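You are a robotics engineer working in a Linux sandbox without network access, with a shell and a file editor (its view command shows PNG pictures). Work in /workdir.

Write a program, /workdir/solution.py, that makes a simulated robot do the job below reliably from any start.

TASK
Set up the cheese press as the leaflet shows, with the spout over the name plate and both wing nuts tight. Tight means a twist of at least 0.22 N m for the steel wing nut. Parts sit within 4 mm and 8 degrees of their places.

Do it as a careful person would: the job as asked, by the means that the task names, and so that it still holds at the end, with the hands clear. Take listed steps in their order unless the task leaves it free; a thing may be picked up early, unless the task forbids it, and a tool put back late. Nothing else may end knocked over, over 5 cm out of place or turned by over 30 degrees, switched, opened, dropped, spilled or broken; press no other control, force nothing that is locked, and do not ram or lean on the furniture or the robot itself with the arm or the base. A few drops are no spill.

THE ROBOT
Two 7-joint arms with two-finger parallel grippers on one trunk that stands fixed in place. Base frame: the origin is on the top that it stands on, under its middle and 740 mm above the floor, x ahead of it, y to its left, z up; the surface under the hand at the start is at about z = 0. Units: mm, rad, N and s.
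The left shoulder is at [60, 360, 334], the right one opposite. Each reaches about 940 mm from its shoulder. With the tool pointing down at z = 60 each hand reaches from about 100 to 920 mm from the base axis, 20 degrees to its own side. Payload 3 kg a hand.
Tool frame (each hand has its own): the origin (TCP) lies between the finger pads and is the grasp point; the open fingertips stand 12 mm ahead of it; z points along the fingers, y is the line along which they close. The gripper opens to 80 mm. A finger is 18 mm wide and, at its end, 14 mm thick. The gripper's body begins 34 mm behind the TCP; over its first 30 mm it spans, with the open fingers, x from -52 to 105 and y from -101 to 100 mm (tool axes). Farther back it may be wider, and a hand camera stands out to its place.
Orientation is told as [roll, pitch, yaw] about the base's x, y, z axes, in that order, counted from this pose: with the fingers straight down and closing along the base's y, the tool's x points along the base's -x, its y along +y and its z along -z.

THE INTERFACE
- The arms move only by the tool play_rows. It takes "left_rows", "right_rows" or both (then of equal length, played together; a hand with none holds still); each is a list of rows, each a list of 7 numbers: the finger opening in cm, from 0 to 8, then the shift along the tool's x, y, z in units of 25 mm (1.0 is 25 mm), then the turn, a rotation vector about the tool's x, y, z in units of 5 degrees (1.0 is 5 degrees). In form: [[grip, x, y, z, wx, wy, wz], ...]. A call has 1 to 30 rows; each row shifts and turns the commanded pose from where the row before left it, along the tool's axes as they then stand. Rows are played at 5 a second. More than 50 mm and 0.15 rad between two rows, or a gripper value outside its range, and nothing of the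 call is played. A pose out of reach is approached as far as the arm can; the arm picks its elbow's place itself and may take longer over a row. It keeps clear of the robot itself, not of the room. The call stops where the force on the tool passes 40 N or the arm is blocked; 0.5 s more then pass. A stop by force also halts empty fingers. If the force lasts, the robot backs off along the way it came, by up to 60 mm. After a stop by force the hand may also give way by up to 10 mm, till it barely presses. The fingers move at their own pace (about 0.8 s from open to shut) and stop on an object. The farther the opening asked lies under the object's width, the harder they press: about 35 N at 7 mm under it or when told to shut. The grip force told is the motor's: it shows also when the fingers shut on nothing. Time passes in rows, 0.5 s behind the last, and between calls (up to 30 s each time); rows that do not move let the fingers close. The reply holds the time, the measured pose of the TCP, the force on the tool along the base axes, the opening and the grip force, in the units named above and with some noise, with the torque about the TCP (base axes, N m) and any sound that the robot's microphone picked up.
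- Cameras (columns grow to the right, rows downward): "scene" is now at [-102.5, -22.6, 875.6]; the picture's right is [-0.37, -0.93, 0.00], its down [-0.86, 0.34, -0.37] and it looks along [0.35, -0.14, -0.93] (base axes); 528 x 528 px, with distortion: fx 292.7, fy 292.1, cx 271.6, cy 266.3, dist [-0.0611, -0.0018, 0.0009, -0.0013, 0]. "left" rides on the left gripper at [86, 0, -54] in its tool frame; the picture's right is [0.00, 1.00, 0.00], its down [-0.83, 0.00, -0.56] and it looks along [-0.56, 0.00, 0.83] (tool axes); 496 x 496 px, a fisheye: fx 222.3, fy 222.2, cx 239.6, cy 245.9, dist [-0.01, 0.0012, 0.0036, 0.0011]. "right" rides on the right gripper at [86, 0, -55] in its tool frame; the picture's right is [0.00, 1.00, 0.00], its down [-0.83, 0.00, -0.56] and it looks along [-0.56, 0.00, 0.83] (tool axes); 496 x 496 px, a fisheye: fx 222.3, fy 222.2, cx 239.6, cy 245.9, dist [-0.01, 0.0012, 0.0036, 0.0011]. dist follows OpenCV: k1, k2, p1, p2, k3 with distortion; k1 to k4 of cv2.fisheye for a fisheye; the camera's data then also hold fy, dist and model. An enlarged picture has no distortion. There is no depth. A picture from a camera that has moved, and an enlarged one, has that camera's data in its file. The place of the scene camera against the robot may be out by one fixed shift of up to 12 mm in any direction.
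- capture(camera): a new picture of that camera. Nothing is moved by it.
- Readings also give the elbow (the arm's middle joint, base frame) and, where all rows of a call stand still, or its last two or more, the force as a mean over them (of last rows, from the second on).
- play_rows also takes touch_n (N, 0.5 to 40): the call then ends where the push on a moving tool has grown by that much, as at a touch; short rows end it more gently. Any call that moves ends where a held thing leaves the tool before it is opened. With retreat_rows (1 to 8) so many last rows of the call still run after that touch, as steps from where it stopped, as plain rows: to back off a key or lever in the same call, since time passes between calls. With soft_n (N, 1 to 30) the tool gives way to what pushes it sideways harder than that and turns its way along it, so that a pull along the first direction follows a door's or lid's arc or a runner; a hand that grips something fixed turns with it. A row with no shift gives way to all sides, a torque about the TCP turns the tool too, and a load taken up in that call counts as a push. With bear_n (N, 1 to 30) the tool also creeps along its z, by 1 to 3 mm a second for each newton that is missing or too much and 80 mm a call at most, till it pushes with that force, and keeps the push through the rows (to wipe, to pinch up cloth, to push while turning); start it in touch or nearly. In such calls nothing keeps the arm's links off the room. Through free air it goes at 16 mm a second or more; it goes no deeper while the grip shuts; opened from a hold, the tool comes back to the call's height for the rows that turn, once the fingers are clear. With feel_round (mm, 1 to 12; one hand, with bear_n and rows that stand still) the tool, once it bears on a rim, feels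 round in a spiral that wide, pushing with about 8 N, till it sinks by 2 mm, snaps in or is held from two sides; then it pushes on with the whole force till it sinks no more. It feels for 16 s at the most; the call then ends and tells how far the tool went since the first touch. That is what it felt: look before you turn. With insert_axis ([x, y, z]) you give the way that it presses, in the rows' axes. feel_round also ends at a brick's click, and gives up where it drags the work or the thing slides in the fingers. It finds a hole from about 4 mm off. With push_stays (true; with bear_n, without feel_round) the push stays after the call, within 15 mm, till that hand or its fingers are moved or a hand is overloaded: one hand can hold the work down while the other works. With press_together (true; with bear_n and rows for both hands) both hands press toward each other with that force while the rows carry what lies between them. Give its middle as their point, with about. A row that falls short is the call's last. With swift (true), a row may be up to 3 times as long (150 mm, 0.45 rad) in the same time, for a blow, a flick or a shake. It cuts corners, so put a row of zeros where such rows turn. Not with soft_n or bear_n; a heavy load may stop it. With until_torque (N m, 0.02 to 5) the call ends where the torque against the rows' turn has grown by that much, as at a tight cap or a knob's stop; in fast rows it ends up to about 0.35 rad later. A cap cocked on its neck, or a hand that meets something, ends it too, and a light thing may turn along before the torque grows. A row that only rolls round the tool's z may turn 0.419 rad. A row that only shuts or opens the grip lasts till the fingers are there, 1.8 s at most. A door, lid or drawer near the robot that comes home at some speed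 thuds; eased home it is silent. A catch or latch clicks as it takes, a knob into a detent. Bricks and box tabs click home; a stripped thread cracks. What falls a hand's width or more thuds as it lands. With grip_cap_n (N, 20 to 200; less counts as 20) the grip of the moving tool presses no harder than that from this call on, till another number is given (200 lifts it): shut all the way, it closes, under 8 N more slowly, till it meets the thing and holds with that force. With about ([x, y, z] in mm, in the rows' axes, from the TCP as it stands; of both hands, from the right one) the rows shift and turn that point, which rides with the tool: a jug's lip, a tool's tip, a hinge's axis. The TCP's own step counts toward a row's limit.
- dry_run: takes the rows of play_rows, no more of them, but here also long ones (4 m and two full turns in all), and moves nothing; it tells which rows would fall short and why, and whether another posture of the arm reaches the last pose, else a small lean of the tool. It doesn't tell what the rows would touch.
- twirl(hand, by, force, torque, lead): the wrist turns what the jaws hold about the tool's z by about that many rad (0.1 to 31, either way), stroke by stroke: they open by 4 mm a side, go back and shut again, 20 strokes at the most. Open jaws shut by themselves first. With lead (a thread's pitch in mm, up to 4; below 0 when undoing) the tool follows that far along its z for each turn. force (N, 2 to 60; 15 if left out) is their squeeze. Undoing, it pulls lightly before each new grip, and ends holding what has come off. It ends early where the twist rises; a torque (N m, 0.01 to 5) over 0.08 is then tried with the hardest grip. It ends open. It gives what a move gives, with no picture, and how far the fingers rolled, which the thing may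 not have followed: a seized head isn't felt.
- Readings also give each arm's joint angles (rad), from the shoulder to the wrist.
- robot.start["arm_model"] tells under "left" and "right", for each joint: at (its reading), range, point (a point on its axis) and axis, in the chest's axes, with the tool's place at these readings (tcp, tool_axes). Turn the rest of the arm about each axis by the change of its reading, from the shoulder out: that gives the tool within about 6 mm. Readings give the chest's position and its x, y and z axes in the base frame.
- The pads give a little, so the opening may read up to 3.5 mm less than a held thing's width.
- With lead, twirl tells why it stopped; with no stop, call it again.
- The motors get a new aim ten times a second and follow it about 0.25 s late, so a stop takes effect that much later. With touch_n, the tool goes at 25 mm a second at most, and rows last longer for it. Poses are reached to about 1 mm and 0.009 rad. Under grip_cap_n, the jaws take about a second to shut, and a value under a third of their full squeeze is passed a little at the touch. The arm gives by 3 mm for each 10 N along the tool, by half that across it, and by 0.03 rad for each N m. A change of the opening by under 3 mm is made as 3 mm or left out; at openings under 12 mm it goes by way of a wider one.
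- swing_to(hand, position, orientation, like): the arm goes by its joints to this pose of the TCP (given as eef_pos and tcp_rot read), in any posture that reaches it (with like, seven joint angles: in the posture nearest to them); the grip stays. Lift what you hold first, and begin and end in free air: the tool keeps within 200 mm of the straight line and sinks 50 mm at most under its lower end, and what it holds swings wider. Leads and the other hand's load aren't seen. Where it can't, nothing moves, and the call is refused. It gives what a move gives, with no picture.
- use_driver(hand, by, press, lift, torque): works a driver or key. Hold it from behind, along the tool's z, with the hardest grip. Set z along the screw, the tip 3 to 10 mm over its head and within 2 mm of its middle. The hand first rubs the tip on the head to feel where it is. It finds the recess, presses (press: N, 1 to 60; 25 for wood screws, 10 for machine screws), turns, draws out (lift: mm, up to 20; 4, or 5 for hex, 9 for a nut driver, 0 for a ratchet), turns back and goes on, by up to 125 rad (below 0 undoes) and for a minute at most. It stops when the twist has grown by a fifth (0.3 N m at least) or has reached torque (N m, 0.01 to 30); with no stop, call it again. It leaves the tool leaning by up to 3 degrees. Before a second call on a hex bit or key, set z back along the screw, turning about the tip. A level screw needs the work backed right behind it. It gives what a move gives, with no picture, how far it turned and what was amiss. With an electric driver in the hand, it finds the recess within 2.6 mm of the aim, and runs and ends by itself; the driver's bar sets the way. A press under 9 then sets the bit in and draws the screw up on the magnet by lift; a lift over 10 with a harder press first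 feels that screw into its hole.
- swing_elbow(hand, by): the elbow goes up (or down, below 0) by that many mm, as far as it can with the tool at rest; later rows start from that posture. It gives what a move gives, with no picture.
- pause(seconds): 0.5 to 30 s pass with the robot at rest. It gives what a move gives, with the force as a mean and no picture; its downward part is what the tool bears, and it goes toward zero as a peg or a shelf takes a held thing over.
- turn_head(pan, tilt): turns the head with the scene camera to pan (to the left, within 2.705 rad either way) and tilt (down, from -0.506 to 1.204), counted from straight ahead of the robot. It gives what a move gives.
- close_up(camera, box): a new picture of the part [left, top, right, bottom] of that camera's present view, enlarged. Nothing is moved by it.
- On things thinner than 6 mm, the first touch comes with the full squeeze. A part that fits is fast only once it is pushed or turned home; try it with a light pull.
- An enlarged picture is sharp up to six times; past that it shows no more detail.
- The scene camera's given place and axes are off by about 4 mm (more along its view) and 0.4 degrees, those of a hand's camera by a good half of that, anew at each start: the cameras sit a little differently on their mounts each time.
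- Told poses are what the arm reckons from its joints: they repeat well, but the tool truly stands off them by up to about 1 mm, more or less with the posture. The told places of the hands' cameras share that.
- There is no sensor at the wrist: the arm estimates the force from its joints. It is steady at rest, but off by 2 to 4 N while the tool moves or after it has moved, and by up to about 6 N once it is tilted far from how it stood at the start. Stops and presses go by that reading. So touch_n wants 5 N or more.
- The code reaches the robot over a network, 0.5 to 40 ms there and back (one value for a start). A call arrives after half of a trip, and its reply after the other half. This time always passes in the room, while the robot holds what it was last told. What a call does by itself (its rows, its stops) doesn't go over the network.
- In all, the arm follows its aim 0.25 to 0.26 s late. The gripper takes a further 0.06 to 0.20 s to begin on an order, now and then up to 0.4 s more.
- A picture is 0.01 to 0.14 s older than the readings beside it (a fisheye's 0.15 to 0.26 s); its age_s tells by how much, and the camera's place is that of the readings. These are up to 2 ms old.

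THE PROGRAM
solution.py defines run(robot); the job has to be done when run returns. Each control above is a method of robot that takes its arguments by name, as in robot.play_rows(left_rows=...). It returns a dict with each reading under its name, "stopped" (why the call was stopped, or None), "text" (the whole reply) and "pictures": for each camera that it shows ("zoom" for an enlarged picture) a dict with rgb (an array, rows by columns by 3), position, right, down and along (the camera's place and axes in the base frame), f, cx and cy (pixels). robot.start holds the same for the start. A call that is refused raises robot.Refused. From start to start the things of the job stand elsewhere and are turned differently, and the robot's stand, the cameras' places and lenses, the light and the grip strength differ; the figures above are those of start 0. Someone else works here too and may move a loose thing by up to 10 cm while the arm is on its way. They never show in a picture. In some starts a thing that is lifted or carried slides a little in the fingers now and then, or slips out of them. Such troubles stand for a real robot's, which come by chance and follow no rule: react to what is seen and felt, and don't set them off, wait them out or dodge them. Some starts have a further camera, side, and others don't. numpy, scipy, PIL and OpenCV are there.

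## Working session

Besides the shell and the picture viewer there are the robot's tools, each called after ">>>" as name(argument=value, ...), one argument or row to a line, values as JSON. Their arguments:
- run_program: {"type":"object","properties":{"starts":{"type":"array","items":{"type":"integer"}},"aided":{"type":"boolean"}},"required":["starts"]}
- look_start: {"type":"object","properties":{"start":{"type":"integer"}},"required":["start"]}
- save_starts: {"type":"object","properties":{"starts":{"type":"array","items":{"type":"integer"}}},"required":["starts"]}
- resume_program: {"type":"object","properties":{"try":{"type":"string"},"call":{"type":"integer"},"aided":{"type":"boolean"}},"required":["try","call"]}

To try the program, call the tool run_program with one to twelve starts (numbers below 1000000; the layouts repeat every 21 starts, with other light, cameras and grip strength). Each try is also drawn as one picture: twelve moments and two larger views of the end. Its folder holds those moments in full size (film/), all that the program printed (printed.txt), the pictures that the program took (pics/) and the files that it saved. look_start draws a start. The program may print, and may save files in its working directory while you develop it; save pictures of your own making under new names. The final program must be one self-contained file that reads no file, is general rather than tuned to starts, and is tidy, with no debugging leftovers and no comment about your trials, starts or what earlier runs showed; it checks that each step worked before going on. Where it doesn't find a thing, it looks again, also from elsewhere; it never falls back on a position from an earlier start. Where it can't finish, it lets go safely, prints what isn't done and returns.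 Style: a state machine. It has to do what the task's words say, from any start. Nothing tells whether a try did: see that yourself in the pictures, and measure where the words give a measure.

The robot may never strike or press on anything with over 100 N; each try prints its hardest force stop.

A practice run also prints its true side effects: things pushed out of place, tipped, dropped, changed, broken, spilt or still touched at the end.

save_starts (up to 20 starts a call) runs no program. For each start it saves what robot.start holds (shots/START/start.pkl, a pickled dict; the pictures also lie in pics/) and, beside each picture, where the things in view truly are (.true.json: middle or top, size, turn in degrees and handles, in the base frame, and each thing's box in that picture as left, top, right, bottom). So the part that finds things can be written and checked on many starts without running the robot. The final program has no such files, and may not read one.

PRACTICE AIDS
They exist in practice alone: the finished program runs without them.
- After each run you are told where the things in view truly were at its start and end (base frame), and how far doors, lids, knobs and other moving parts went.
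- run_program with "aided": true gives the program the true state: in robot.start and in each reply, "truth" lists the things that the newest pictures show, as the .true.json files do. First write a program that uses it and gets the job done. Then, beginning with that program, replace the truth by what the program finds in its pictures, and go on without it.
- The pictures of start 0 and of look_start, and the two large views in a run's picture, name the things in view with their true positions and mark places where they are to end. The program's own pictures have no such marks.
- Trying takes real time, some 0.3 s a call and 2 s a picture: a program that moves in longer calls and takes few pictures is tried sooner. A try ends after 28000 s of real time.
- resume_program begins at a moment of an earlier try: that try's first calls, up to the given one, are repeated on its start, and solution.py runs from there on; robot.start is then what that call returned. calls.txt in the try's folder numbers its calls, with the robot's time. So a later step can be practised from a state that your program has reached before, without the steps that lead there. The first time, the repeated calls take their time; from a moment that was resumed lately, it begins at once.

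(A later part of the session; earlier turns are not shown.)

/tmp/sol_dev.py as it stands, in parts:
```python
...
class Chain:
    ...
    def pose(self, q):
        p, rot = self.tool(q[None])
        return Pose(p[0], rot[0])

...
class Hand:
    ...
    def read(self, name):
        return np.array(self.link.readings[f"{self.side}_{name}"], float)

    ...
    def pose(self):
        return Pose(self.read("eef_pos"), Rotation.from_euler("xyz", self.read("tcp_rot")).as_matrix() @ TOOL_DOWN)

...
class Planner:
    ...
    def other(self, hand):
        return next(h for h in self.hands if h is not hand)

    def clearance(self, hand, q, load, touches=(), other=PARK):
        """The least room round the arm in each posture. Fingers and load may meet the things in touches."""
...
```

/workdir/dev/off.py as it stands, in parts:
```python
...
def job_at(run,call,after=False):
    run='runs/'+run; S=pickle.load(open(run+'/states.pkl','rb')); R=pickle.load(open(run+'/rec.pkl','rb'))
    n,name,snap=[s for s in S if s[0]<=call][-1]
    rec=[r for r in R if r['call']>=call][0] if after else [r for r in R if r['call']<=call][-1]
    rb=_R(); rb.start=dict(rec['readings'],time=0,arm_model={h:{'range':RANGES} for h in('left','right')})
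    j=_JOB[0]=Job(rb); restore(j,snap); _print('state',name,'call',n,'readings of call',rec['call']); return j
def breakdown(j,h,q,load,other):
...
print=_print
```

```bash
cd /workdir; for s in 1 4; do echo "=== $s"; n=$(grep -n "was blocked" runs/040_start$s/log.txt | head -1 | cut -d: -f1); grep -n "=plan" runs/040_start$s/log.txt | head -3 | cut -c1-200; sed -n "$((n-9)),$((n+5))p" runs/040_start$s/log.txt | cut -c1-330; done; for s in 1 2 4 6 9 14; do echo == $s; grep "=bore\|=HELD\|=found pusher\|=found beam" runs/040_start$s/log.txt | cut -c1-120; done
```

```text
=== 1
53:=plan pusher right cost 8.7 (4.5 1.1) RELAY grasp [ 0.  0. 41.] lean 1.25 [ 1.33  0.93 -0.38  1.45 -0.55  1.73 -0.7 ] [ 0.88  0.83  0.    1.35  0.03  1.28 -3.06]
142:=plan pusher right cost 8.7 (4.5 1.1) RELAY grasp [ 0.  0. 41.] lean 1.25 [ 1.33  0.93 -0.38  1.45 -0.55  1.73 -0.7 ] [ 0.9   0.86 -0.    1.28 -0.03  1.36 -3.01]
156:=plan pusher left cost 5.8 (2.6 0.3) press grasp [ 0.  0. 41.] lean 1.25 [ 0.34  0.23  0.04  2.4   0.46  0.69 -2.35] [ 1.07  0.24  0.    2.01 -0.11  2.14 -0.09]
  #52 play_ r t60.6 p[469.3, 37.2, 40.7] r[-0.009, 1.253, 1.822] F[0.7, 0.6, -0.6] T[-0.34, 0.23, 0.19] g40.2/44    
  #54 pic 24 {'camera': 'right'}
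  #55 pic 25 {'camera': 'right', 'box': [183, 272, 308, 397]}
  #56 play_ r t64.0 p[469.7, 37.5, 130.9] r[-0.007, 1.253, 1.824] F[-0.6, 1.2, -2.0] T[-0.23, 0.14, -0.07] g40.2/44    
   cpu grasp 0.1
STATE carry call 56 t64 placed 0 setbacks 0
  #58 pic 26 {'camera': 'right'}
  #59 pic 27 {'camera': 'right', 'box': [172, 266, 311, 405]}
=grip pusher [0.81, 0.77, 0.88, 0.77, 0.77, 0.38, 0.65, 0.82, 0.66] [-38.4  -1.3  14.6] at [471.1  37.1 115.6] err [ 1.1  0.1 -0.4] yaw 109/96.0 tilt 2/0
  #60 swing r t67.1 p[464.1, 63.0, 104.1] r[0.031, 0.927, 2.133] F[-0.3, 0.8, -1.3] T[-0.31, 0.08, -0.06] g40.2/44  ['the right forearm leant on something, up to 16 N', 'stopped (right hand): the arm was blocked (forearm on something outside); the commanded pose is now the measured one'] qerr 2.23 [ 1.36  0.75 -0.38  1.73 -0.56 
   cpu carry 0.2
!! carry: the right arm was hindered: stopped (right hand): the arm was blocked (forearm on something outside); the commanded pose is now the measured one
STATE recover call 60 t67 placed 0 setbacks 1
  #62 play_ r t71.8 p[465.6, 61.5, 203.4] r[0.033, 0.93, 2.133] F[-0.1, -0.3, -1.6] T[-0.33, -0.04, -0.16] g40.2/44  ['the right forearm leant on something, up to 10 N']  
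   cpu recover 0.0
=== 4
54:=plan pusher right cost 7.8 (3.8 0.9) RELAY grasp [ 0.  0. 41.] lean 1.25 [0.22 0.95 0.38 1.37 0.08 2.06 0.39] [ 0.47  0.49  0.39  1.99 -0.19  1.02 -2.96]
135:=plan pusher right cost 7.8 (3.8 0.9) RELAY grasp [ 0.  0. 41.] lean 1.25 [0.22 0.95 0.38 1.37 0.08 2.06 0.39] [ 0.47  0.51  0.39  1.96 -0.21  1.07 -2.93]
149:=plan pusher left cost 6.3 (2.6 0.6) press grasp [ 0.  0. 41.] lean 1.25 [-0.12  0.36  0.76  2.39  0.13  0.55 -1.87] [0.56 0.82 0.44 1.24 0.66 1.92 0.96]
=grip pusher [0.95, 0.94, 0.77, 0.92, 0.88, 0.46, 0.91, 0.89, 0.8] [-39.3   1.9  13.3] at [417.5  21.6 110.7] err [ 0.5 -0.4 -0.3] yaw -172/135.0 tilt 90/90
  #121 swing l t134.1 p[324.7, -198.9, 297.1] r[-0.122, 1.246, -0.14] F[-2.2, 1.9, -3.0] T[0.01, 0.29, 0.03] g40.7/31   qerr 0.02 [0.55 0.82 0.46 1.25 0.66 1.91 0.92]
   cpu carry 0.5
  #123 pic 54 {'camera': 'left'}
=HELD at [ 324.6 -198.6  281.5] err [-0.4  0.4  0.5] yaw -1/-23.0 tilt 0/2
STATE carry call 123 t135 placed 0 setbacks 0
  #125 pic 55 {'camera': 'left'}
  #126 pic 56 {'camera': 'left', 'box': [169, 260, 307, 398]}
=grip pusher [0.92, 0.8, 0.91, 0.64, 0.29, 0.88, 0.86, 0.8] [-40.3   2.   13.2] at [ 325.1 -198.6  280.5] err [ 0.1  0.4 -0.5] yaw -1/-23.0 tilt 0/2
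  #127 swing l t141.1 p[409.4, -34.5, 130.1] r[-0.028, -0.066, -2.508] F[-4.2, -6.0, 2.6] T[0.26, 0.04, 0.56] g40.7/31  ['the left forearm leant on something, up to 19 N', 'stopped (left hand): the arm was blocked (hand on something outside); the commanded pose is now the measured one'] qerr 0.95 [ 0.77  0.28  0.06  2.28  0.08  
   cpu carry 0.6
!! carry: the left arm was hindered: stopped (left hand): the arm was blocked (hand on something outside); the commanded pose is now the measured one
STATE recover call 127 t141 placed 0 setbacks 1
  #129 play_ l t145.4 p[409.9, -31.4, 182.9] r[-0.014, -0.068, -2.513] F[2.0, 1.4, -1.7] T[-0.06, 0.15, -0.01] g40.7/31  ['stopped in row 7 (left hand): the force on the tool passed its limit at 40 N (the readings are from after the stop); the commanded']  
   cpu recover 0.0
== 1
=found beam 0.89 at [ 260.9 -192.5   11. ] err [-1.1 -1.5  0. ] yaw 81/-99.0 tilt 0/0
=found pusher 0.62 at [467.5  35.9  26. ] err [-1.5 -0.1  0. ] yaw 0/97.0 tilt 0/0
=found beam 0.89 at [ 261.4 -190.8   11. ] err [-0.6  0.2 -0. ] yaw 81/-99.0 tilt 0/0
=found pusher 0.78 at [472.1 146.9  20.8] err [-0.9 -1.1 -0.2] yaw 136/136.0 tilt 90/90
=bore m0.21 n30 [0.7  0.72 0.  ]
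=found beam 0.89 at [ 261.3 -190.8   11. ] err [-0.7  0.2  0. ] yaw 81/-99.0 tilt 0/0
=found pusher 0.56 at [518.  163.2  26. ] err [-1.  -0.8  0. ] yaw 0/40.0 tilt 0/180
=HELD at [244.8  72.8 281.4] err [-0.2 -0.2  0.4] yaw 53/123.0 tilt 0/180
== 2
=found beam 0.82 at [ 304.  -592.2   11. ] err [-2.   2.8  0. ] yaw -2/178.0 tilt 0/0
=found pusher 0.66 at [469.9 127.8  26. ] err [-1.1 -4.2  0. ] yaw 0/176.0 tilt 0/0
=found beam 0.82 at [ 304.1 -592.3   11. ] err [-1.9  2.7  0. ] yaw -1/178.0 tilt 0/0
=found pusher 0.73 at [557.6 -35.3  20.8] err [-1.4 -6.3 -0.2] yaw 86/90.0 tilt 90/90
=bore m0.92 n30 [ 1.   -0.01  0.  ]
=HELD at [322.5 -87.3 280.9] err [ 1.5 -0.3  1.9] yaw 90/-46.0 tilt 0/1
=found beam 0.83 at [ 304.6 -592.1   11. ] err [-1.4  2.9  0. ] yaw -2/178.0 tilt 0/0
=found pusher 0.69 at [438.9 115.2  20.8] err [-1.1 -5.8 -0.2] yaw -45/-44.0 tilt 90/90
=bore m0.26 n30 [-0.7  -0.72  0.  ]
=HELD at [322.1 -86.8 281.3] err [1.1 0.2 0.3] yaw 90/-48.0 tilt 0/1
=found beam 0.82 at [ 304. -592.   11.] err [-2.  3.  0.] yaw -2/178.0 tilt 0/0
=found beam 0.91 at [317.8 353.6  11. ] err [-1.2 -3.4  0. ] yaw 41/-139.0 tilt 0/0
=found beam 0.88 at [247.2 343.9  11. ] err [-0.8 -3.1  0. ] yaw 42/-137.0 tilt 0/0
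=HELD at [322.  -86.  265.9] err [-1.  -1.  -0.1] yaw -1/0.0 tilt 0/1
=found beam 0.92 at [295.1 368.3  11. ] err [-0.9 -3.7  0. ] yaw 34/34.0 tilt 0/0
=HELD at [322.5 -86.9 265.9] err [-1.5 -0.9 -1.1] yaw -0/180.0 tilt 0/0
== 4
=found beam 0.93 at [ 167.9 -529.5   11. ] err [-2.1  1.5  0. ] yaw 81/82.0 tilt 0/0
=found pusher 0.72 at [460.  -76.4  26. ] err [-1.  -0.4  0. ] yaw 0/-37.0 tilt 0/0
=found beam 0.92 at [ 168.1 -529.3   11. ] err [-1.9  1.7  0. ] yaw 81/82.0 tilt 0/0
=found pusher 0.76 at [416.7  23.2  20.8] err [-0.3  1.2 -0.2] yaw 136/134.0 tilt 90/90
=bore m0.47 n30 [0.72 0.7  0.  ]
=HELD at [ 324.6 -198.6  281.5] err [-0.4  0.4  0.5] yaw -1/-23.0 tilt 0/2
=found beam 0.92 at [ 168.1 -529.3   11. ] err [-1.9  1.7  0. ] yaw 81/82.0 tilt 0/0
=found pusher 0.65 at [408.9  18.9  20.8] err [-1.1 -0.1 -0.2] yaw 91/-91.0 tilt 90/90
=bore m0.38 n30 [ 1. -0.  0.]
=HELD at [ 276.4 -105.   280.8] err [ 0.4  0.  -0.2] yaw -39/-25.0 tilt 0/1
=found beam 0.92 at [ 168.1 -529.3   11. ] err [-1.9  1.7  0. ] yaw 81/82.0 tilt 0/0
=found beam 0.92 at [327.9 301.   11. ] err [-0.1 -1.   0. ] yaw 7/-174.0 tilt 0/0
=HELD at [ 276.8 -105.4  265.8] err [0.8 0.6 0.8] yaw 51/-129.0 tilt 0/0
=found beam 0.94 at [297.9 261.7  11. ] err [-0.1 -1.3  0. ] yaw 57/-124.0 tilt 0/0
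=found beam 0.94 at [296.4 262.2  11. ] err [ 0.4 -0.8  0. ] yaw 56/-124.0 tilt 0/0
=HELD at [ 276.6 -105.6  265.7] err [0.6 0.4 0.7] yaw 51/-129.0 tilt 0/0
== 6
=found beam 0.88 at [214.4   3.1  11. ] err [-1.6 -2.9  0. ] yaw 72/-108.0 tilt 0/0
=found pusher 0.73 at [449.3 189.5  26. ] err [-1.7 -0.5  0. ] yaw 0/27.0 tilt 0/0
=found beam 0.90 at [214.3   3.6  11. ] err [-1.7 -2.4  0. ] yaw 72/-108.0 tilt 0/0
=found pusher 0.74 at [417.7 166.4  20.8] err [-1.3 -4.6  0.8] yaw 135/134.0 tilt 90/90
=bore m0.59 n30 [-0.72 -0.7  -0.  ]
=bore m0.63 n30 [-0.72 -0.7  -0.  ]
=bore m0.63 n30 [-0.72 -0.7  -0.  ]
=bore m0.63 n30 [-0.72 -0.7  -0.  ]
=bore m0.61 n30 [-0.72 -0.7  -0.  ]
=bore m0.57 n30 [-0.72 -0.7  -0.  ]
=bore m0.62 n30 [-0.72 -0.7  -0.  ]
=bore m0.64 n30 [-0.72 -0.7  -0.  ]
=bore m0.61 n30 [-0.72 -0.7  -0.  ]
=bore m0.65 n30 [-0.72 -0.7  -0.  ]
=bore m0.61 n30 [-0.72 -0.7  -0.  ]
=bore m0.57 n30 [-0.72 -0.7  -0.  ]
=HELD at [481.5 423.2 281.2] err [ 0.5 -0.8 -0.8] yaw -167/88.0 tilt 0/180
=found beam 0.90 at [214.3   3.5  11. ] err [-1.7 -2.5 -0. ] yaw 72/-108.0 tilt 0/0
=found pusher 0.71 at [409.8 179.3  20.8] err [-1.2 -0.7  0.8] yaw -43/-45.0 tilt 90/90
=bore m0.89 n30 [-0.71 -0.7   0.  ]
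=HELD at [482.1 424.6 280.9] err [ 1.1 -0.4 -1.1] yaw -167/-62.0 tilt 0/1
=found beam 0.90 at [214.4   3.6  11. ] err [-1.6 -2.4  0. ] yaw 72/-108.0 tilt 0/0
=found beam 0.92 at [231.7 -12.7  11. ] err [ 32.7 -41.7 -77. ] yaw 46/-135.0 tilt 0/66
=HELD at [482.5 424.7 266.2] err [0.5 0.7 0.2] yaw -77/-77.0 tilt 0/180
=found beam 0.92 at [169.7  51.6  11. ] err [-2.3 -0.4  0. ] yaw 29/-151.0 tilt 0/180
=HELD at [482.4 424.6 265.6] err [-0.6 -1.4 -0.4] yaw 103/103.0 tilt 0/180
== 9
=found beam 0.87 at [ 332.4 -649.2   11. ] err [-1.6 -1.2  0. ] yaw 78/-102.0 tilt 0/0
=found pusher 0.57 at [ 175.5 -134.    26. ] err [-1.5 -1.   0. ] yaw 0/98.0 tilt 0/0
=found beam 0.87 at [ 332.2 -649.1   11. ] err [-1.8 -1.1  0. ] yaw 78/-102.0 tilt 0/0
=found pusher 0.62 at [ 175.4 -133.9   26. ] err [-1.6 -0.9  0. ] yaw 0/98.0 tilt 0/0
=found beam 0.88 at [ 331.9 -649.    11. ] err [-2.1 -1.   0. ] yaw 78/-102.0 tilt 0/0
=found pusher 0.76 at [530.2 -79.8  20.8] err [-0.8  0.2 -0.2] yaw 90/-91.0 tilt 90/90
=bore m0.90 n29 [ 1.   -0.03  0.  ]
=HELD at [ 348.2 -225.6  281. ] err [-0.8 -0.6 -0. ] yaw -176/29.0 tilt 0/0
=found beam 0.87 at [ 332.1 -649.1   11. ] err [-1.9 -1.1 -0. ] yaw 78/-102.0 tilt 0/0
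=found pusher 0.76 at [528.8 -79.4  20.8] err [-1.2  0.6 -0.2] yaw 90/90.0 tilt 90/90
=bore m0.90 n30 [1.   0.01 0.  ]
=HELD at [ 348.6 -226.   281.3] err [-0.4  0.   0.3] yaw -177/1.0 tilt 0/0
=found beam 0.88 at [ 332.1 -649.3   11. ] err [-1.9 -1.3  0. ] yaw 78/-102.0 tilt 0/0
=found beam 0.87 at [ 334.  -649.1   11. ] err [-2.  -1.1  0. ] yaw 79/-101.0 tilt 0/0
=found beam 0.93 at [317.8 246.7  11. ] err [-0.2  1.7  0. ] yaw 94/-86.0 tilt 0/0
=HELD at [ 348.8 -226.   265.8] err [-1.2  1.  -0.2] yaw 93/-87.0 tilt 0/0
=found beam 0.91 at [303.7 264.8  11. ] err [-0.3  1.8  0. ] yaw 63/-117.0 tilt 0/0
=HELD at [ 348.9 -225.9  266.4] err [-1.1  0.1 -0.6] yaw 93/-87.0 tilt 0/0
== 14
=found beam 0.92 at [ 295.1 -131.3   11. ] err [5.1 1.7 0. ] yaw 89/-91.0 tilt 0/0
=found pusher 0.71 at [445.7 474.1  26. ] err [4.7 0.1 0. ] yaw 0/-58.0 tilt 0/0
=found beam 0.92 at [ 295.  -131.1   11. ] err [5.  1.9 0. ] yaw 89/-91.0 tilt 0/0
=found pusher 0.76 at [561.4 304.1  20.8] err [ 5.4  1.1 -0.2] yaw 139/137.0 tilt 90/90
=bore m0.23 n30 [0.69 0.72 0.  ]
=found beam 0.92 at [ 294.9 -131.2   11. ] err [4.9 1.8 0. ] yaw 89/-91.0 tilt 0/0
=found pusher 0.62 at [511.7 334.6  26. ] err [ 4.7 -0.4  0. ] yaw 0/133.0 tilt 0/180
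=HELD at [340.2 165.  280.7] err [ 1.2  0.  -0.3] yaw -74/-166.0 tilt 0/180
```

```bash
cd /workdir; grep "#60 swing" runs/040_start1/log.txt | cut -c290-; grep "^ *60\b\|^60\b" runs/040_start1/calls.txt | cut -c1-420;  grep "#127 swing" runs/040_start4/log.txt | cut -c290-; grep "^ *127\b" runs/040_start4/calls.txt | cut -c1-420; sed -n 58,62p runs/040_start1/calls.txt | cut -c1-300; grep -l "leant on\|was blocked" runs/03[5-9]*/log.txt | wc -l;  grep "leant on\|was blocked" runs/03[5-9]*/log.txt | cut -c1-250 | sed 's/ F\[.*\] g/ g/' | head -20
```

```text
qerr 2.23 [ 1.36  0.75 -0.38  1.73 -0.56  1.26 -0.78]
60 67.1 s swing_to
err 0.95 [ 0.77  0.28  0.06  2.28  0.08  0.62 -1.74]
127 141.1 s swing_to
58 65.0 s capture
59 65.0 s close_up
60 67.1 s swing_to
61 69.7 s pause
62 71.8 s play_rows
1
runs/036_start81/log.txt:  #596 play_ r t642.6 p[421.6, -202.7, 718.7] r[0.011, -0.105, 0.41] g56.2/0  ['stopped in row 2 (left hand): the arm was blocked (arm near the other arm); the commanded pose is now the 
runs/036_start81/log.txt:!! tighten: the right arm was hindered: stopped in row 2 (left hand): the arm was blocked (arm near the other arm); the commanded pose is now the measured one
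runs/036_start81/log.txt:  #598 play_ l t646.0 p[146.0, -176.1, 275.8] r[-0.002, 0.0, 2.637] g53.8/0  ['left hand out of reach, approached as far as the arm can: row 2 (row 2: the arm would meet the other arm
runs/036_start81/log.txt:  #603 play_ r t646.8 p[421.7, -202.7, 718.6] r[0.011, -0.105, 0.41] g56.2/0  ['stopped in row 1 (left hand): the arm was blocked (arm near the other arm); the commanded pose is now the 
runs/036_start81/log.txt:!! survey: the right arm was hindered: stopped in row 1 (left hand): the arm was blocked (arm near the other arm); the commanded pose is now the measured one
runs/036_start81/log.txt:  #610 play_ r t651.1 p[421.6, -202.7, 718.6] r[0.011, -0.105, 0.41] g56.2/0  ['stopped in row 1 (left hand): the arm was blocked (arm near the other arm); the commanded pose is now th
runs/036_start81/log.txt:!! survey: the right arm was hindered: stopped in row 1 (left hand): the arm was blocked (arm near the other arm); the commanded pose is now the measured one
runs/036_start81/log.txt:  #617 play_ r t655.2 p[421.7, -202.7, 718.5] r[0.011, -0.105, 0.41] g56.2/0  ['stopped in row 1 (left hand): the arm was blocked (arm near the other arm); the commanded pose is now th
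runs/036_start81/log.txt:!! survey: the right arm was hindered: stopped in row 1 (left hand): the arm was blocked (arm near the other arm); the commanded pose is now the measured one
runs/036_start81/log.txt:  #624 play_ r t659.3 p[421.7, -202.7, 718.5] r[0.011, -0.105, 0.41] g56.2/0  ['stopped in row 1 (left hand): the arm was blocked (arm near the other arm); the commanded pose is now th
runs/036_start81/log.txt:!! survey: the right arm was hindered: stopped in row 1 (left hand): the arm was blocked (arm near the other arm); the commanded pose is now the measured one
runs/036_start81/log.txt:  #626 play_ l t664.6 p[145.1, -176.3, 283.7] r[0.0, 0.0, 2.639] g53.8/0  ['the right upper arm leant on something, up to 5 N', 'stopped in row 1 (left hand): the arm was blocked (arm ne
runs/036_start81/log.txt:  #631 play_ r t665.3 p[421.7, -202.7, 718.5] r[0.011, -0.105, 0.41] g56.2/0  ['stopped in row 1 (left hand): the arm was blocked (arm near the other arm); the commanded pose is now th
runs/036_start81/log.txt:!! survey: the right arm was hindered: stopped in row 1 (left hand): the arm was blocked (arm near the other arm); the commanded pose is now the measured one
runs/036_start81/log.txt:  #638 play_ r t669.3 p[421.7, -202.6, 718.5] r[0.011, -0.105, 0.41] g56.2/0  ['stopped in row 1 (left hand): the arm was blocked (arm near the other arm); the commanded pose is now th
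runs/036_start81/log.txt:!! survey: the right arm was hindered: stopped in row 1 (left hand): the arm was blocked (arm near the other arm); the commanded pose is now the measured one
runs/036_start81/log.txt:  #645 play_ r t673.4 p[421.7, -202.6, 718.5] r[0.011, -0.105, 0.41] g56.2/0  ['stopped in row 1 (left hand): the arm was blocked (arm near the other arm); the commanded pose is now th
runs/036_start81/log.txt:!! survey: the right arm was hindered: stopped in row 1 (left hand): the arm was blocked (arm near the other arm); the commanded pose is now the measured one
runs/036_start81/log.txt:  #652 play_ r t677.4 p[421.7, -202.7, 718.5] r[0.011, -0.105, 0.41] g56.2/0  ['stopped in row 1 (left hand): the arm was blocked (arm near the other arm); the commanded pose is now th
runs/036_start81/log.txt:!! survey: the right arm was hindered: stopped in row 1 (left hand): the arm was blocked (arm near the other arm); the commanded pose is now the measured one
```

```bash
cd /workdir; cat > /tmp/b1.py <<'E'
exec(open('/workdir/dev/off.py').read())
for run,call,qs in (('040_start1',59,[1.36,0.75,-0.38,1.73,-0.56,1.26,-0.78]),('040_start4',126,[0.77,0.28,0.06,2.28,0.08,0.62,-1.74])):
    j=job_at(run,call); h=j.hand; o=j.planner.other(h).q; qs=np.array(qs)
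    print('start',h.q,h.pose.p,breakdown(j,h,h.q,h.load,o))
    print('stop ',qs,h.chain.pose(qs).p,breakdown(j,h,qs,h.load,o))
    print('put',j.plan.put.entry,'base',j.room.base.pose.p,np.degrees(j.room.base.pose.yaw))
    print('direction',(qs-h.q))
    for t in np.linspace(0,1,6):
        q=h.q+(qs-h.q)*t; print('  ',t,h.chain.pose(q).p,'%.0f'%j.planner.clearance(h,q[None],h.load,other=o)[0],breakdown(j,h,q,h.load,o))
E
python3 /tmp/b1.py | cut -c1-260; sed -n '/#127 swing/,+14p' runs/040_start4/log.txt | cut -c1-150 | tail -9; grep -A6 "#62 play" runs/040_start1/log.txt | cut -c1-150
```

```text
state carry call 56 readings of call 59
start [ 1.33  0.94 -0.39  1.44 -0.54  1.74 -0.7 ] [469.7  37.6 130.7] {'table': (96.9, 34), 'trunk': 395.9, 'fore': 24.4, 'mate': (151.8, -11, 5), 'rods': (9.4, 31)}
stop  [ 1.36  0.75 -0.38  1.73 -0.56  1.26 -0.78] [462.79  62.76 103.94] {'table': (91.0, 32), 'trunk': 366.4, 'fore': 22.1, 'mate': (161.1, -9, 5), 'rods': (-0.3, 31)}
put [ 0.88  0.83  0.    1.35  0.03  1.28 -3.06] base [245.29  74.48   0.  ] -157.01421054356865
direction [ 0.03 -0.19  0.01  0.29 -0.02 -0.48 -0.08]
   0.0 [470.02  36.93 131.25] 9 {'table': (96.9, 34), 'trunk': 395.9, 'fore': 24.4, 'mate': (151.8, -11, 5), 'rods': (9.4, 31)}
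   0.2 [471.69  41.09 124.93] 7 {'table': (94.6, 32), 'trunk': 390.7, 'fore': 23.9, 'mate': (153.6, -10, 5), 'rods': (7.4, 31)}
   0.4 [471.82  45.82 118.95] 3 {'table': (92.8, 32), 'trunk': 385.1, 'fore': 23.4, 'mate': (154.7, -10, 5), 'rods': (5.1, 31)}
   0.6000000000000001 [470.39  51.06 113.39] -4 {'table': (91.5, 32), 'trunk': 379.2, 'fore': 23.0, 'mate': (156.4, -10, 5), 'rods': (2.7, 31)}
   0.8 [467.39  56.74 108.36] -9 {'table': (90.9, 32), 'trunk': 372.9, 'fore': 22.5, 'mate': (158.7, -10, 5), 'rods': (0.7, 31)}
   1.0 [462.79  62.76 103.94] -12 {'table': (91.0, 32), 'trunk': 366.4, 'fore': 22.1, 'mate': (161.1, -9, 5), 'rods': (-0.3, 31)}
state carry call 123 readings of call 126
start [0.55 0.82 0.46 1.25 0.66 1.91 0.92] [ 324.8 -198.8  297. ] {'table': (146.0, -27), 'trunk': 384.0, 'fore': 46.4, 'mate': (146.2, -8, 31)}
stop  [ 0.77  0.28  0.06  2.28  0.08  0.62 -1.74] [411.02 -32.78 129.55] {'table': (146.0, -27), 'trunk': 306.4, 'fore': 26.3, 'mate': (245.6, -8, 5)}
put [0.56 0.82 0.44 1.25 0.67 1.91 0.92] base [ 324.84 -198.64    0.  ] 88.94693324954034
direction [ 0.22 -0.54 -0.4   1.03 -0.58 -1.29 -2.66]
   0.0 [ 324.51 -198.89  296.98] 30 {'table': (146.0, -27), 'trunk': 384.0, 'fore': 46.4, 'mate': (146.2, -8, 31)}
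   0.2 [ 329.98 -187.84  232.78] 32 {'table': (146.0, -27), 'trunk': 403.8, 'fore': 71.3, 'mate': (162.5, -8, 33)}
   0.4 [ 349.11 -158.44  182.08] 31 {'table': (146.0, -27), 'trunk': 386.0, 'fore': 44.7, 'mate': (195.6, -8, 33)}
   0.6000000000000001 [ 374.39 -118.38  148.95] 1 {'table': (132.6, 20), 'trunk': 364.2, 'fore': 25.3, 'mate': (240.5, -8, 33), 'rods': (0.9, 22)}
   0.8 [397.47 -74.7  132.71] 16 {'table': (140.3, 27), 'trunk': 338.9, 'fore': 16.1, 'mate': (237.3, -8, 5)}
   1.0 [411.02 -32.78 129.55] 26 {'table': (146.0, -27), 'trunk': 306.4, 'fore': 26.3, 'mate': (245.6, -8, 5)}
STATE carry call 129 t145 placed 0 setbacks 1
  #131 pic 57 {'camera': 'left'}
  #132 pic 58 {'camera': 'left', 'box': [168, 262, 300, 394]}
=grip pusher [0.95, 0.94, 0.69, 0.9, 0.3, 0.89, 0.84, 0.87] [-39.5   1.8  13.4] at [398.3 -41.3 179. ] err [ 0.3 -1.3 -0. ] yaw -140/159.0 tilt 75/76
  #133 swing l t148.7 p[425.6, 30.4, 111.0] r[0.004, -0.325, 3.114] F[-0.2, 0.1, -1.2] T[0.11, -0.12, 0.08] g40.7/30   qerr 0.05 [ 0.61  0.33  0.07  2
   cpu carry 0.2
STATE lay_down call 133 t149 placed 0 setbacks 1
  #135 pic 59 {'camera': 'left'}
  #136 pic 60 {'camera': 'left', 'box': [169, 258, 307, 395]}
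  #62 play_ r t71.8 p[465.6, 61.5, 203.4] r[0.033, 0.93, 2.133] F[-0.1, -0.3, -1.6] T[-0.33, -0.04, -0.16] g40.2/44  ['the right forearm leant on some
   cpu recover 0.0
STATE carry call 62 t72 placed 0 setbacks 1
  #64 pic 28 {'camera': 'right'}
  #65 pic 29 {'camera': 'right', 'box': [175, 267, 309, 401]}
=grip pusher [0.87, 0.6, 0.81, 0.79, 0.27, 0.78, 0.77, 0.71] [-38.4  -1.3  14.6] at [464.3  65.3 188.8] err [ 1.3  0.3 -0.2] yaw 124/111.0 tilt 16/19
  #66 swing r t77.4 p[482.0, 159.8, 111.0] r[0.073, -0.356, -2.381] F[1.6, -0.7, -0.6] T[-0.07, 0.09, -0.03] g40.2/44   qerr 0.07 [ 0.85  0.87  0.07  
```

View /workdir/runs/040_start4/film.png

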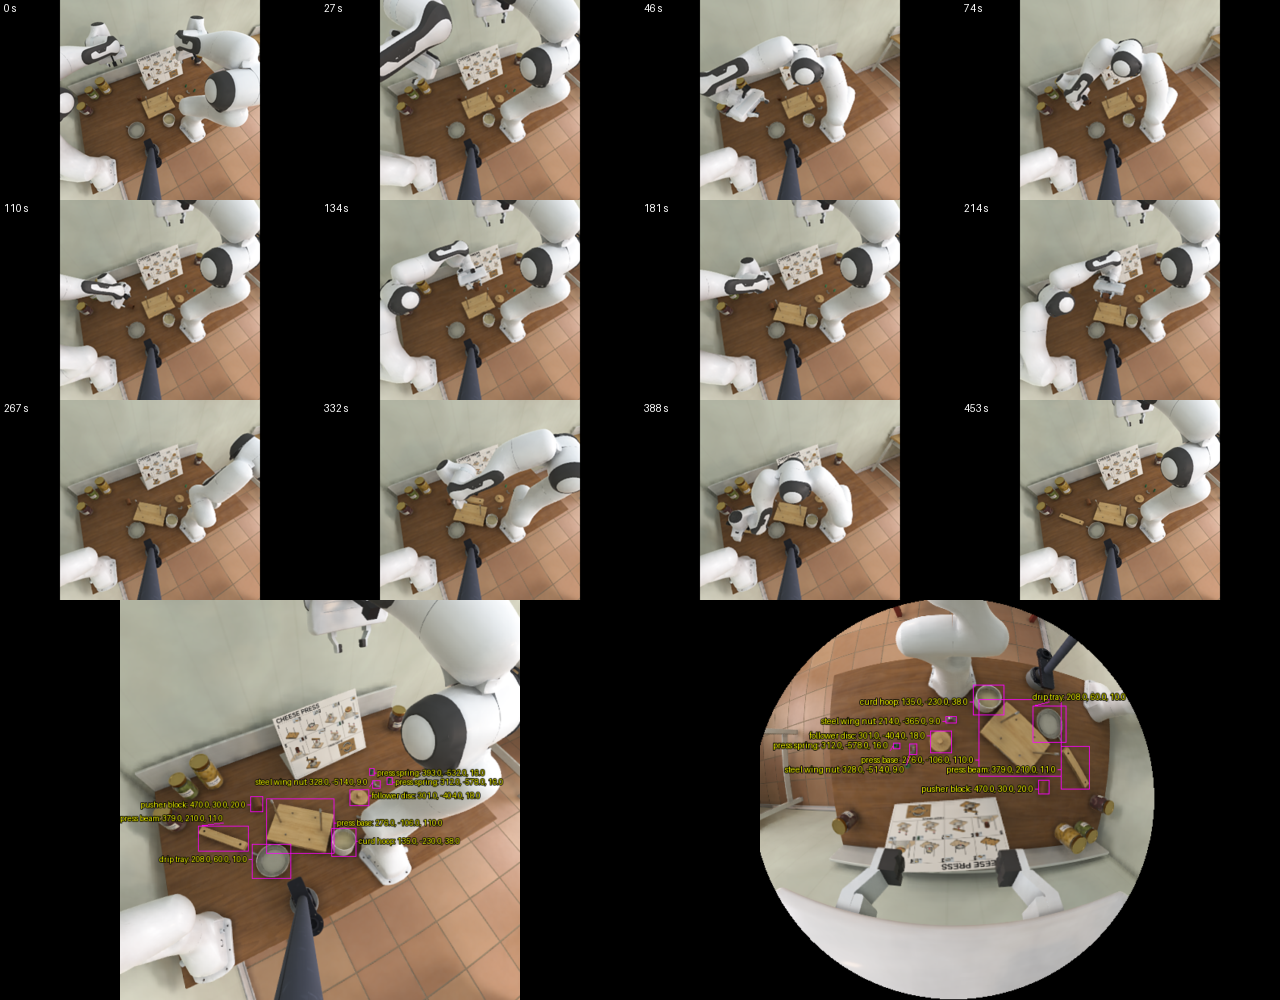

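```bash
cd /workdir && ls src && wc -l src/*.py && cat src/d_plan.py
```

```text
a_head.py
b_kin.py
c_hand.py
d_plan.py
e_shape.py
f_see.py
g_kind.py
h_find.py
i_room.py
j_job.py
   118 src/a_head.py
   166 src/b_kin.py
   139 src/c_hand.py
   234 src/d_plan.py
   148 src/e_shape.py
   200 src/f_see.py
   210 src/g_kind.py
   188 src/h_find.py
   201 src/i_room.py
   809 src/j_job.py
  2413 total
# ---------------------------------------------------------------------------------------------
# Planning: postures and ways that keep clear of the room
# ---------------------------------------------------------------------------------------------
PARK = np.array([0.0, -0.28, 0.0, 1.57, 0.0, 2.2, 0.0])
# Postures of the idle arm: parked, or raised with its shoulder turned out of the way.
IDLE = [PARK, *(np.array([yaw, -0.3, 0.0, 1.0, 0.0, 1.6, 0.0]) for yaw in (1.1, -1.1))]
LEAST_CLEARANCE = 3.0
# The mast with its foot, bracket and head, and the feet of the arms with the room that the robot keeps round them.
ROBOT_SOLIDS = [prism(0, 0, 0, 96, 56), prism(-22, 0, 64, 118, 14, (86, 18)), prism(-90, 0, 784, 1000, 106),
                *(prism(-0.22 * (z - 90), 0, z, z + 60, 27) for z in range(100, 400, 60)),
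                prism(-130, 0, 400, 800, 31, (50, 0)),
                *(solid for y in (-360, 360) for solid in (
                    prism(-8, y, 0, 26, 14, (77, 83)), prism(-20, y, 0, 138, 34, (55, 50)),
                    prism(60, y, 0, 180, 97), prism(60, y, 48, 150, 101)))]


@dataclass
class Reach:
    """A posture from which one of the asked ways can be played as straight rows."""
    hand: Hand
    index: int
    entry: np.ndarray
    idle: np.ndarray
    cost: float

    def cost_from(self, q):
        return self.cost + joint_distance(self.entry, q)


def joint_distance(a, b):
    """The cost of going from one posture to another; rolling the forearm over costs most."""
    change = np.abs(a - b)
    return 0.08 * change.sum(-1) + 1.5 * np.maximum(0, change[..., 4] - 1.5)


class Planner:
    """The leeway is how far a way may cut into the room that the robot is thought to keep round itself."""

    def __init__(self, hands):
        self.hands = hands
        self.solids = {}
        self.shunned = []
        self.leeway = 0.0
        self.random = np.random.default_rng(0)

    def other(self, hand):
        return next(h for h in self.hands if h is not hand)

    def clearance(self, hand, q, load, touches=(), other=PARK):
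        """The least room round the arm in each posture. Fingers and load may meet the things in touches."""
        fingers = np.vstack([FINGER_BALLS + (0, load.gap / 2, 0, 0)] * 2)
        fingers[len(FINGER_BALLS):, 1] *= -1
        carried = np.vstack([HAND_BALLS, fingers, load.balls])
        centres = hand.chain.balls(q, carried)
        radii = np.r_[LINK_BALLS[:, 4], carried[:, 3]]
        links, body = len(LINK_BALLS), len(LINK_BALLS) + len(HAND_BALLS)
        joint = LINK_BALLS[:, 0]
        margin = np.r_[np.where(joint < 5, 12.0, 5.0), np.zeros(len(carried))]

        firm = [solid for name, solids in self.solids.items() if name not in touches for solid in solids]
        room = prism_distance(centres, firm)
        room[:, :body] = np.minimum(room[:, :body], prism_distance(
            centres[:, :body], [solid for name in touches for solid in self.solids.get(name, ())]))
        above = slice(0, body if "table" in touches else None)
        room[:, above] = np.minimum(room[:, above], centres[:, above, 2])

        wrist, trunk, forearm = links - 8, int((joint < 2).sum()), int((joint < 5).sum())
        room[:, trunk:] = np.minimum(room[:, trunk:], prism_distance(centres[:, trunk:], ROBOT_SOLIDS) + self.leeway)
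        least = (room - radii - margin).min(1)

        def apart(own, others, their_radii):
            a, b = centres[:, own].astype(np.float32), others.astype(np.float32)
            square = (a * a).sum(2)[:, :, None] + (b * b).sum(2)[:, None] - 2 * a @ b.transpose(0, 2, 1)
            return (np.sqrt(np.maximum(square, 0)) - their_radii.astype(np.float32)).min(2) - radii[own]

        mate = self.other(hand).chain.balls(other[None], WHOLE_HAND)
        return np.min([least, (apart(slice(None), mate, np.r_[LINK_BALLS[:, 4], WHOLE_HAND[:, 3]]) - margin).min(1) - 16,
                       apart(slice(wrist, None), centres[:, :trunk], radii[:trunk]).min(1) - 13,
                       apart(slice(links, None), centres[:, trunk:forearm], radii[trunk:forearm]).min(1) + 5], 0)

    def reaches(self, hand, ways, load, touches=(), costs=None, idle=PARK):
        """Ranks postures for the ways. Each way lists poses from its innermost one out to its entry."""
        if not ways:
            return []
        chain = hand.chain
        p = np.array([[pose.p for pose in way] for way in ways])
        rot = np.array([[pose.R for pose in way] for way in ways])
        q, index = chain.guesses(p[:, 0], rot[:, 0])
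        q, good = chain.solve(q, p[index, 0], rot[index, 0], 14)
        good &= chain.slack(q) > 0.04
        q, index = q[good], index[good]
        if len(q):
            good = self.clearance(hand, q, load, touches, idle) > LEAST_CLEARANCE
            q, index = q[good], index[good]
        path = q[:, None]
        for leg in range(1, p.shape[1]):
            if not len(path):
                break
            length = np.linalg.norm(p[:, leg] - p[:, leg - 1], axis=1).max() / 30
            angle = np.linalg.norm(turn_between(rot[0, leg - 1], rot[0, leg])) / 0.2
            more, good = chain.follow(path[:, -1], p[index, leg], rot[index, leg], int(max(length, angle)) + 1)
            good &= chain.slack(more).min(1) > 0.04
            path, index = np.concatenate([path, more[:, 1:]], 1)[good], index[good]
        if not len(path):
            return []
        room = self.clearance(hand, path.reshape(-1, 7), load, touches, idle).reshape(len(path), -1).min(1)
        key, entry = path[:, 0], path[:, -1]
        cost = (np.maximum(0, 28 - room) ** 2 / 120 + 25 * np.maximum(0, 0.35 - chain.slack(path).min(1)) ** 2
                + 0.35 * key[:, 2] ** 2 + 0.2 * key[:, 4] ** 2)
        for pose in (pose for own, pose in self.shunned if own is hand):
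            away = (((p - pose.p) / 90) ** 2).sum(2) + 12 * ((rot - pose.R) ** 2).sum((2, 3))
            cost += 12 * np.exp(-away.min(1))[index]
        if costs is not None:
            cost += np.asarray(costs)[index]
        return [Reach(hand, index[k], entry[k], idle, cost[k]) for k in np.argsort(cost) if room[k] > LEAST_CLEARANCE]

    def route(self, hand, start, goal, load, other=PARK):
        """Postures that lead from the start to the goal by straight moves of the joints, or None."""
        chain, ends = hand.chain, np.array([start, goal])
        end_p, end_rot = chain.tool(ends)
        end_room = self.clearance(hand, ends, load, other=other) - 2
        if end_room[1] < -5:
            return None
        steepest = np.cos(min(np.pi, np.arccos(np.clip(-end_rot[:, 2, 2].max(), -1, 1)) + load.tilt))

        def free(q, room):
            p, rot = chain.tool(q)
            need = (end_room + room ** 2 / 2700 * np.linalg.norm(p[:, None] - end_p, axis=2)).min(1)
            clear = self.clearance(hand, q, load, other=other) >= np.minimum(need, room)
            return clear & (-rot[:, 2, 2] >= steepest) & (p[:, 2] > end_p[:, 2].min() - 25)

        def free_legs(starts, stops, room):
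            starts, stops = np.broadcast_arrays(np.atleast_2d(starts), np.atleast_2d(stops))
            good = np.ones(len(starts), bool)
            for step in (0.3, 0.03):
                legs = [np.linspace(a, b, int(np.abs(b - a).max() / step) + 2) for a, b in zip(starts[good], stops[good])]
                if legs:
                    firsts = np.cumsum([0] + [len(leg) for leg in legs[:-1]])
                    good[good] = np.logical_and.reduceat(free(np.vstack(legs), room), firsts)
            return good

        def length(a, b):
            return np.linalg.norm((a - b) * (1, 1, 1, 1, 0.5, 0.5, 0.2), axis=-1)

        rises = np.tile([60.0, 140, 220, 300, 380], 2)[:, None] * UP
        lifted = chain.follow(ends.repeat(5, 0), end_p.repeat(5, 0) + rises, end_rot.repeat(5, 0), 6)[0][:, -1]
        for room, count, spread in ((20, 12, 0.15), (18, 70, 0.3), (10, 140, 0.5), (5, 240, 0.7)):
            if free_legs(*ends, room)[0]:
                return list(ends)
            first, last = lifted[self.random.integers(0, 5, count)], lifted[self.random.integers(5, 10, count)]
            vias = first + (last - first) * self.random.random((count, 1)) + self.random.normal(0, spread, (count, 7))
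            if len(load.balls):
                p, rot = chain.tool(vias)
                vias = chain.solve(vias, p, np.array([tool_down(heading(-r[:, 0])) for r in rot]), 3)[0]
            vias = np.vstack([lifted, np.clip(vias, chain.low + 0.1, chain.high - 0.1)])
            vias = vias[free(vias, room)]
            if not len(vias):
                continue
            near, far = free_legs(ends[0], vias, room), free_legs(vias, goal, room)
            pairs = np.array([(a, b) for a in np.flatnonzero(near) for b in np.flatnonzero(far)], int).reshape(-1, 2)
            a, b = vias[pairs[:, 0]], vias[pairs[:, 1]]
            order = np.argsort(length(ends[0], a) + length(a, b) + length(b, goal) + 0.5 * (pairs[:, 0] != pairs[:, 1]))
            for batch in np.array_split(order[:160], 8):
                for k in batch[free_legs(a[batch], b[batch], room)]:
                    return [ends[0], a[k], b[k], goal]
        return None

    def leg(self, hand, goal, halvings=3):
        """Swings along a checked leg, in halves where it bows or is refused; tells whether the arm kept to it."""
        p = hand.chain.tool(np.linspace(hand.q, goal, 13))[0]
        bow = np.linalg.norm(p - np.linspace(p[0], p[-1], 13), axis=1).max()
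        if not halvings or (bow < 130 and min(p[0, 2], p[-1, 2]) - p[:, 2].min() < 30):
            try:
                hand.swing(goal)
                return np.abs(hand.q - goal).max() < 0.35
            except Refusal:
                if not halvings:
                    hand.move(hand.chain.pose(goal))
                    return np.abs(hand.q - goal).max() < 0.35
        return self.leg(hand, (hand.q + goal) / 2, halvings - 1) and self.leg(hand, goal, halvings - 1)

    def travel(self, hand, goal):
        """Takes the arm to the posture, planning anew where it strays."""
        for _ in range(3):
            way = self.route(hand, hand.q, goal, hand.load, self.other(hand).q)
            if way is None:
                break
            if all(self.leg(hand, b) for a, b in zip(way, way[1:]) if np.abs(a - b).max() > 0.01):
                return
            if np.abs(hand.q - goal).max() < 0.7 and hand.pose.apart(hand.chain.pose(goal))[0] < 5:
                return
        raise Refusal(f"no free way for the {hand.side} arm")

    def enter(self, reaches, near=None):
        """Takes an arm to the entry of the best reach that it can get to, with the other arm out of the way."""
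        for reach in sorted(reaches, key=lambda r: r.cost_from(r.hand.q if near is None else near))[:5]:
            try:
                self.send_off(self.other(reach.hand), reach.idle)
                self.travel(reach.hand, reach.entry)
                return reach
            except Refusal:
                continue
        raise Refusal("no arm can get there")

    def allows(self, hand, goal, touches):
        """Whether straight rows from where the arm stands get to the goal, and keep clear."""
        path, there = hand.chain.follow(hand.q[None], goal.p[None], goal.R[None], 5)
        return (there[0] and hand.chain.slack(path).min() > 0.02
                and self.clearance(hand, path[0], hand.load, touches, self.other(hand).q).min() > LEAST_CLEARANCE)

    def headroom(self, hand):
        """How far the hand should go straight up to get clear of all round it."""
        rises = np.arange(0, 281, 20.0)
        goals = hand.pose.p + rises[:, None] * UP
        path = hand.chain.follow(hand.q[None], goals[-1:], hand.pose.R[None], len(rises) - 1)[0][0]
        room = self.clearance(hand, path, hand.load, other=self.other(hand).q)
        bulk = self.clearance(hand, path, hand.load, list(self.solids.keys() - {"room"}), self.other(hand).q)
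        there = (np.linalg.norm(hand.chain.tool(path)[0] - goals, axis=1) < 2) & (bulk > min(bulk[0] - 2, 3))
        there = np.logical_and.accumulate(there)
        return rises[(np.minimum(room, 25) + 0.2 * np.minimum(rises, 80) - 0.01 * rises - 1e3 * ~there).argmax()]

    def park(self, hand, posture=PARK):
        if np.abs(hand.q - posture).max() > 0.1:
            self.travel(hand, posture)

    def send_off(self, hand, posture=PARK):
        """Parks the arm; the other one gives way first if it has to."""
        try:
            self.park(hand, posture)
        except Refusal:
            self.park(self.other(hand))
            self.park(hand, posture)
```

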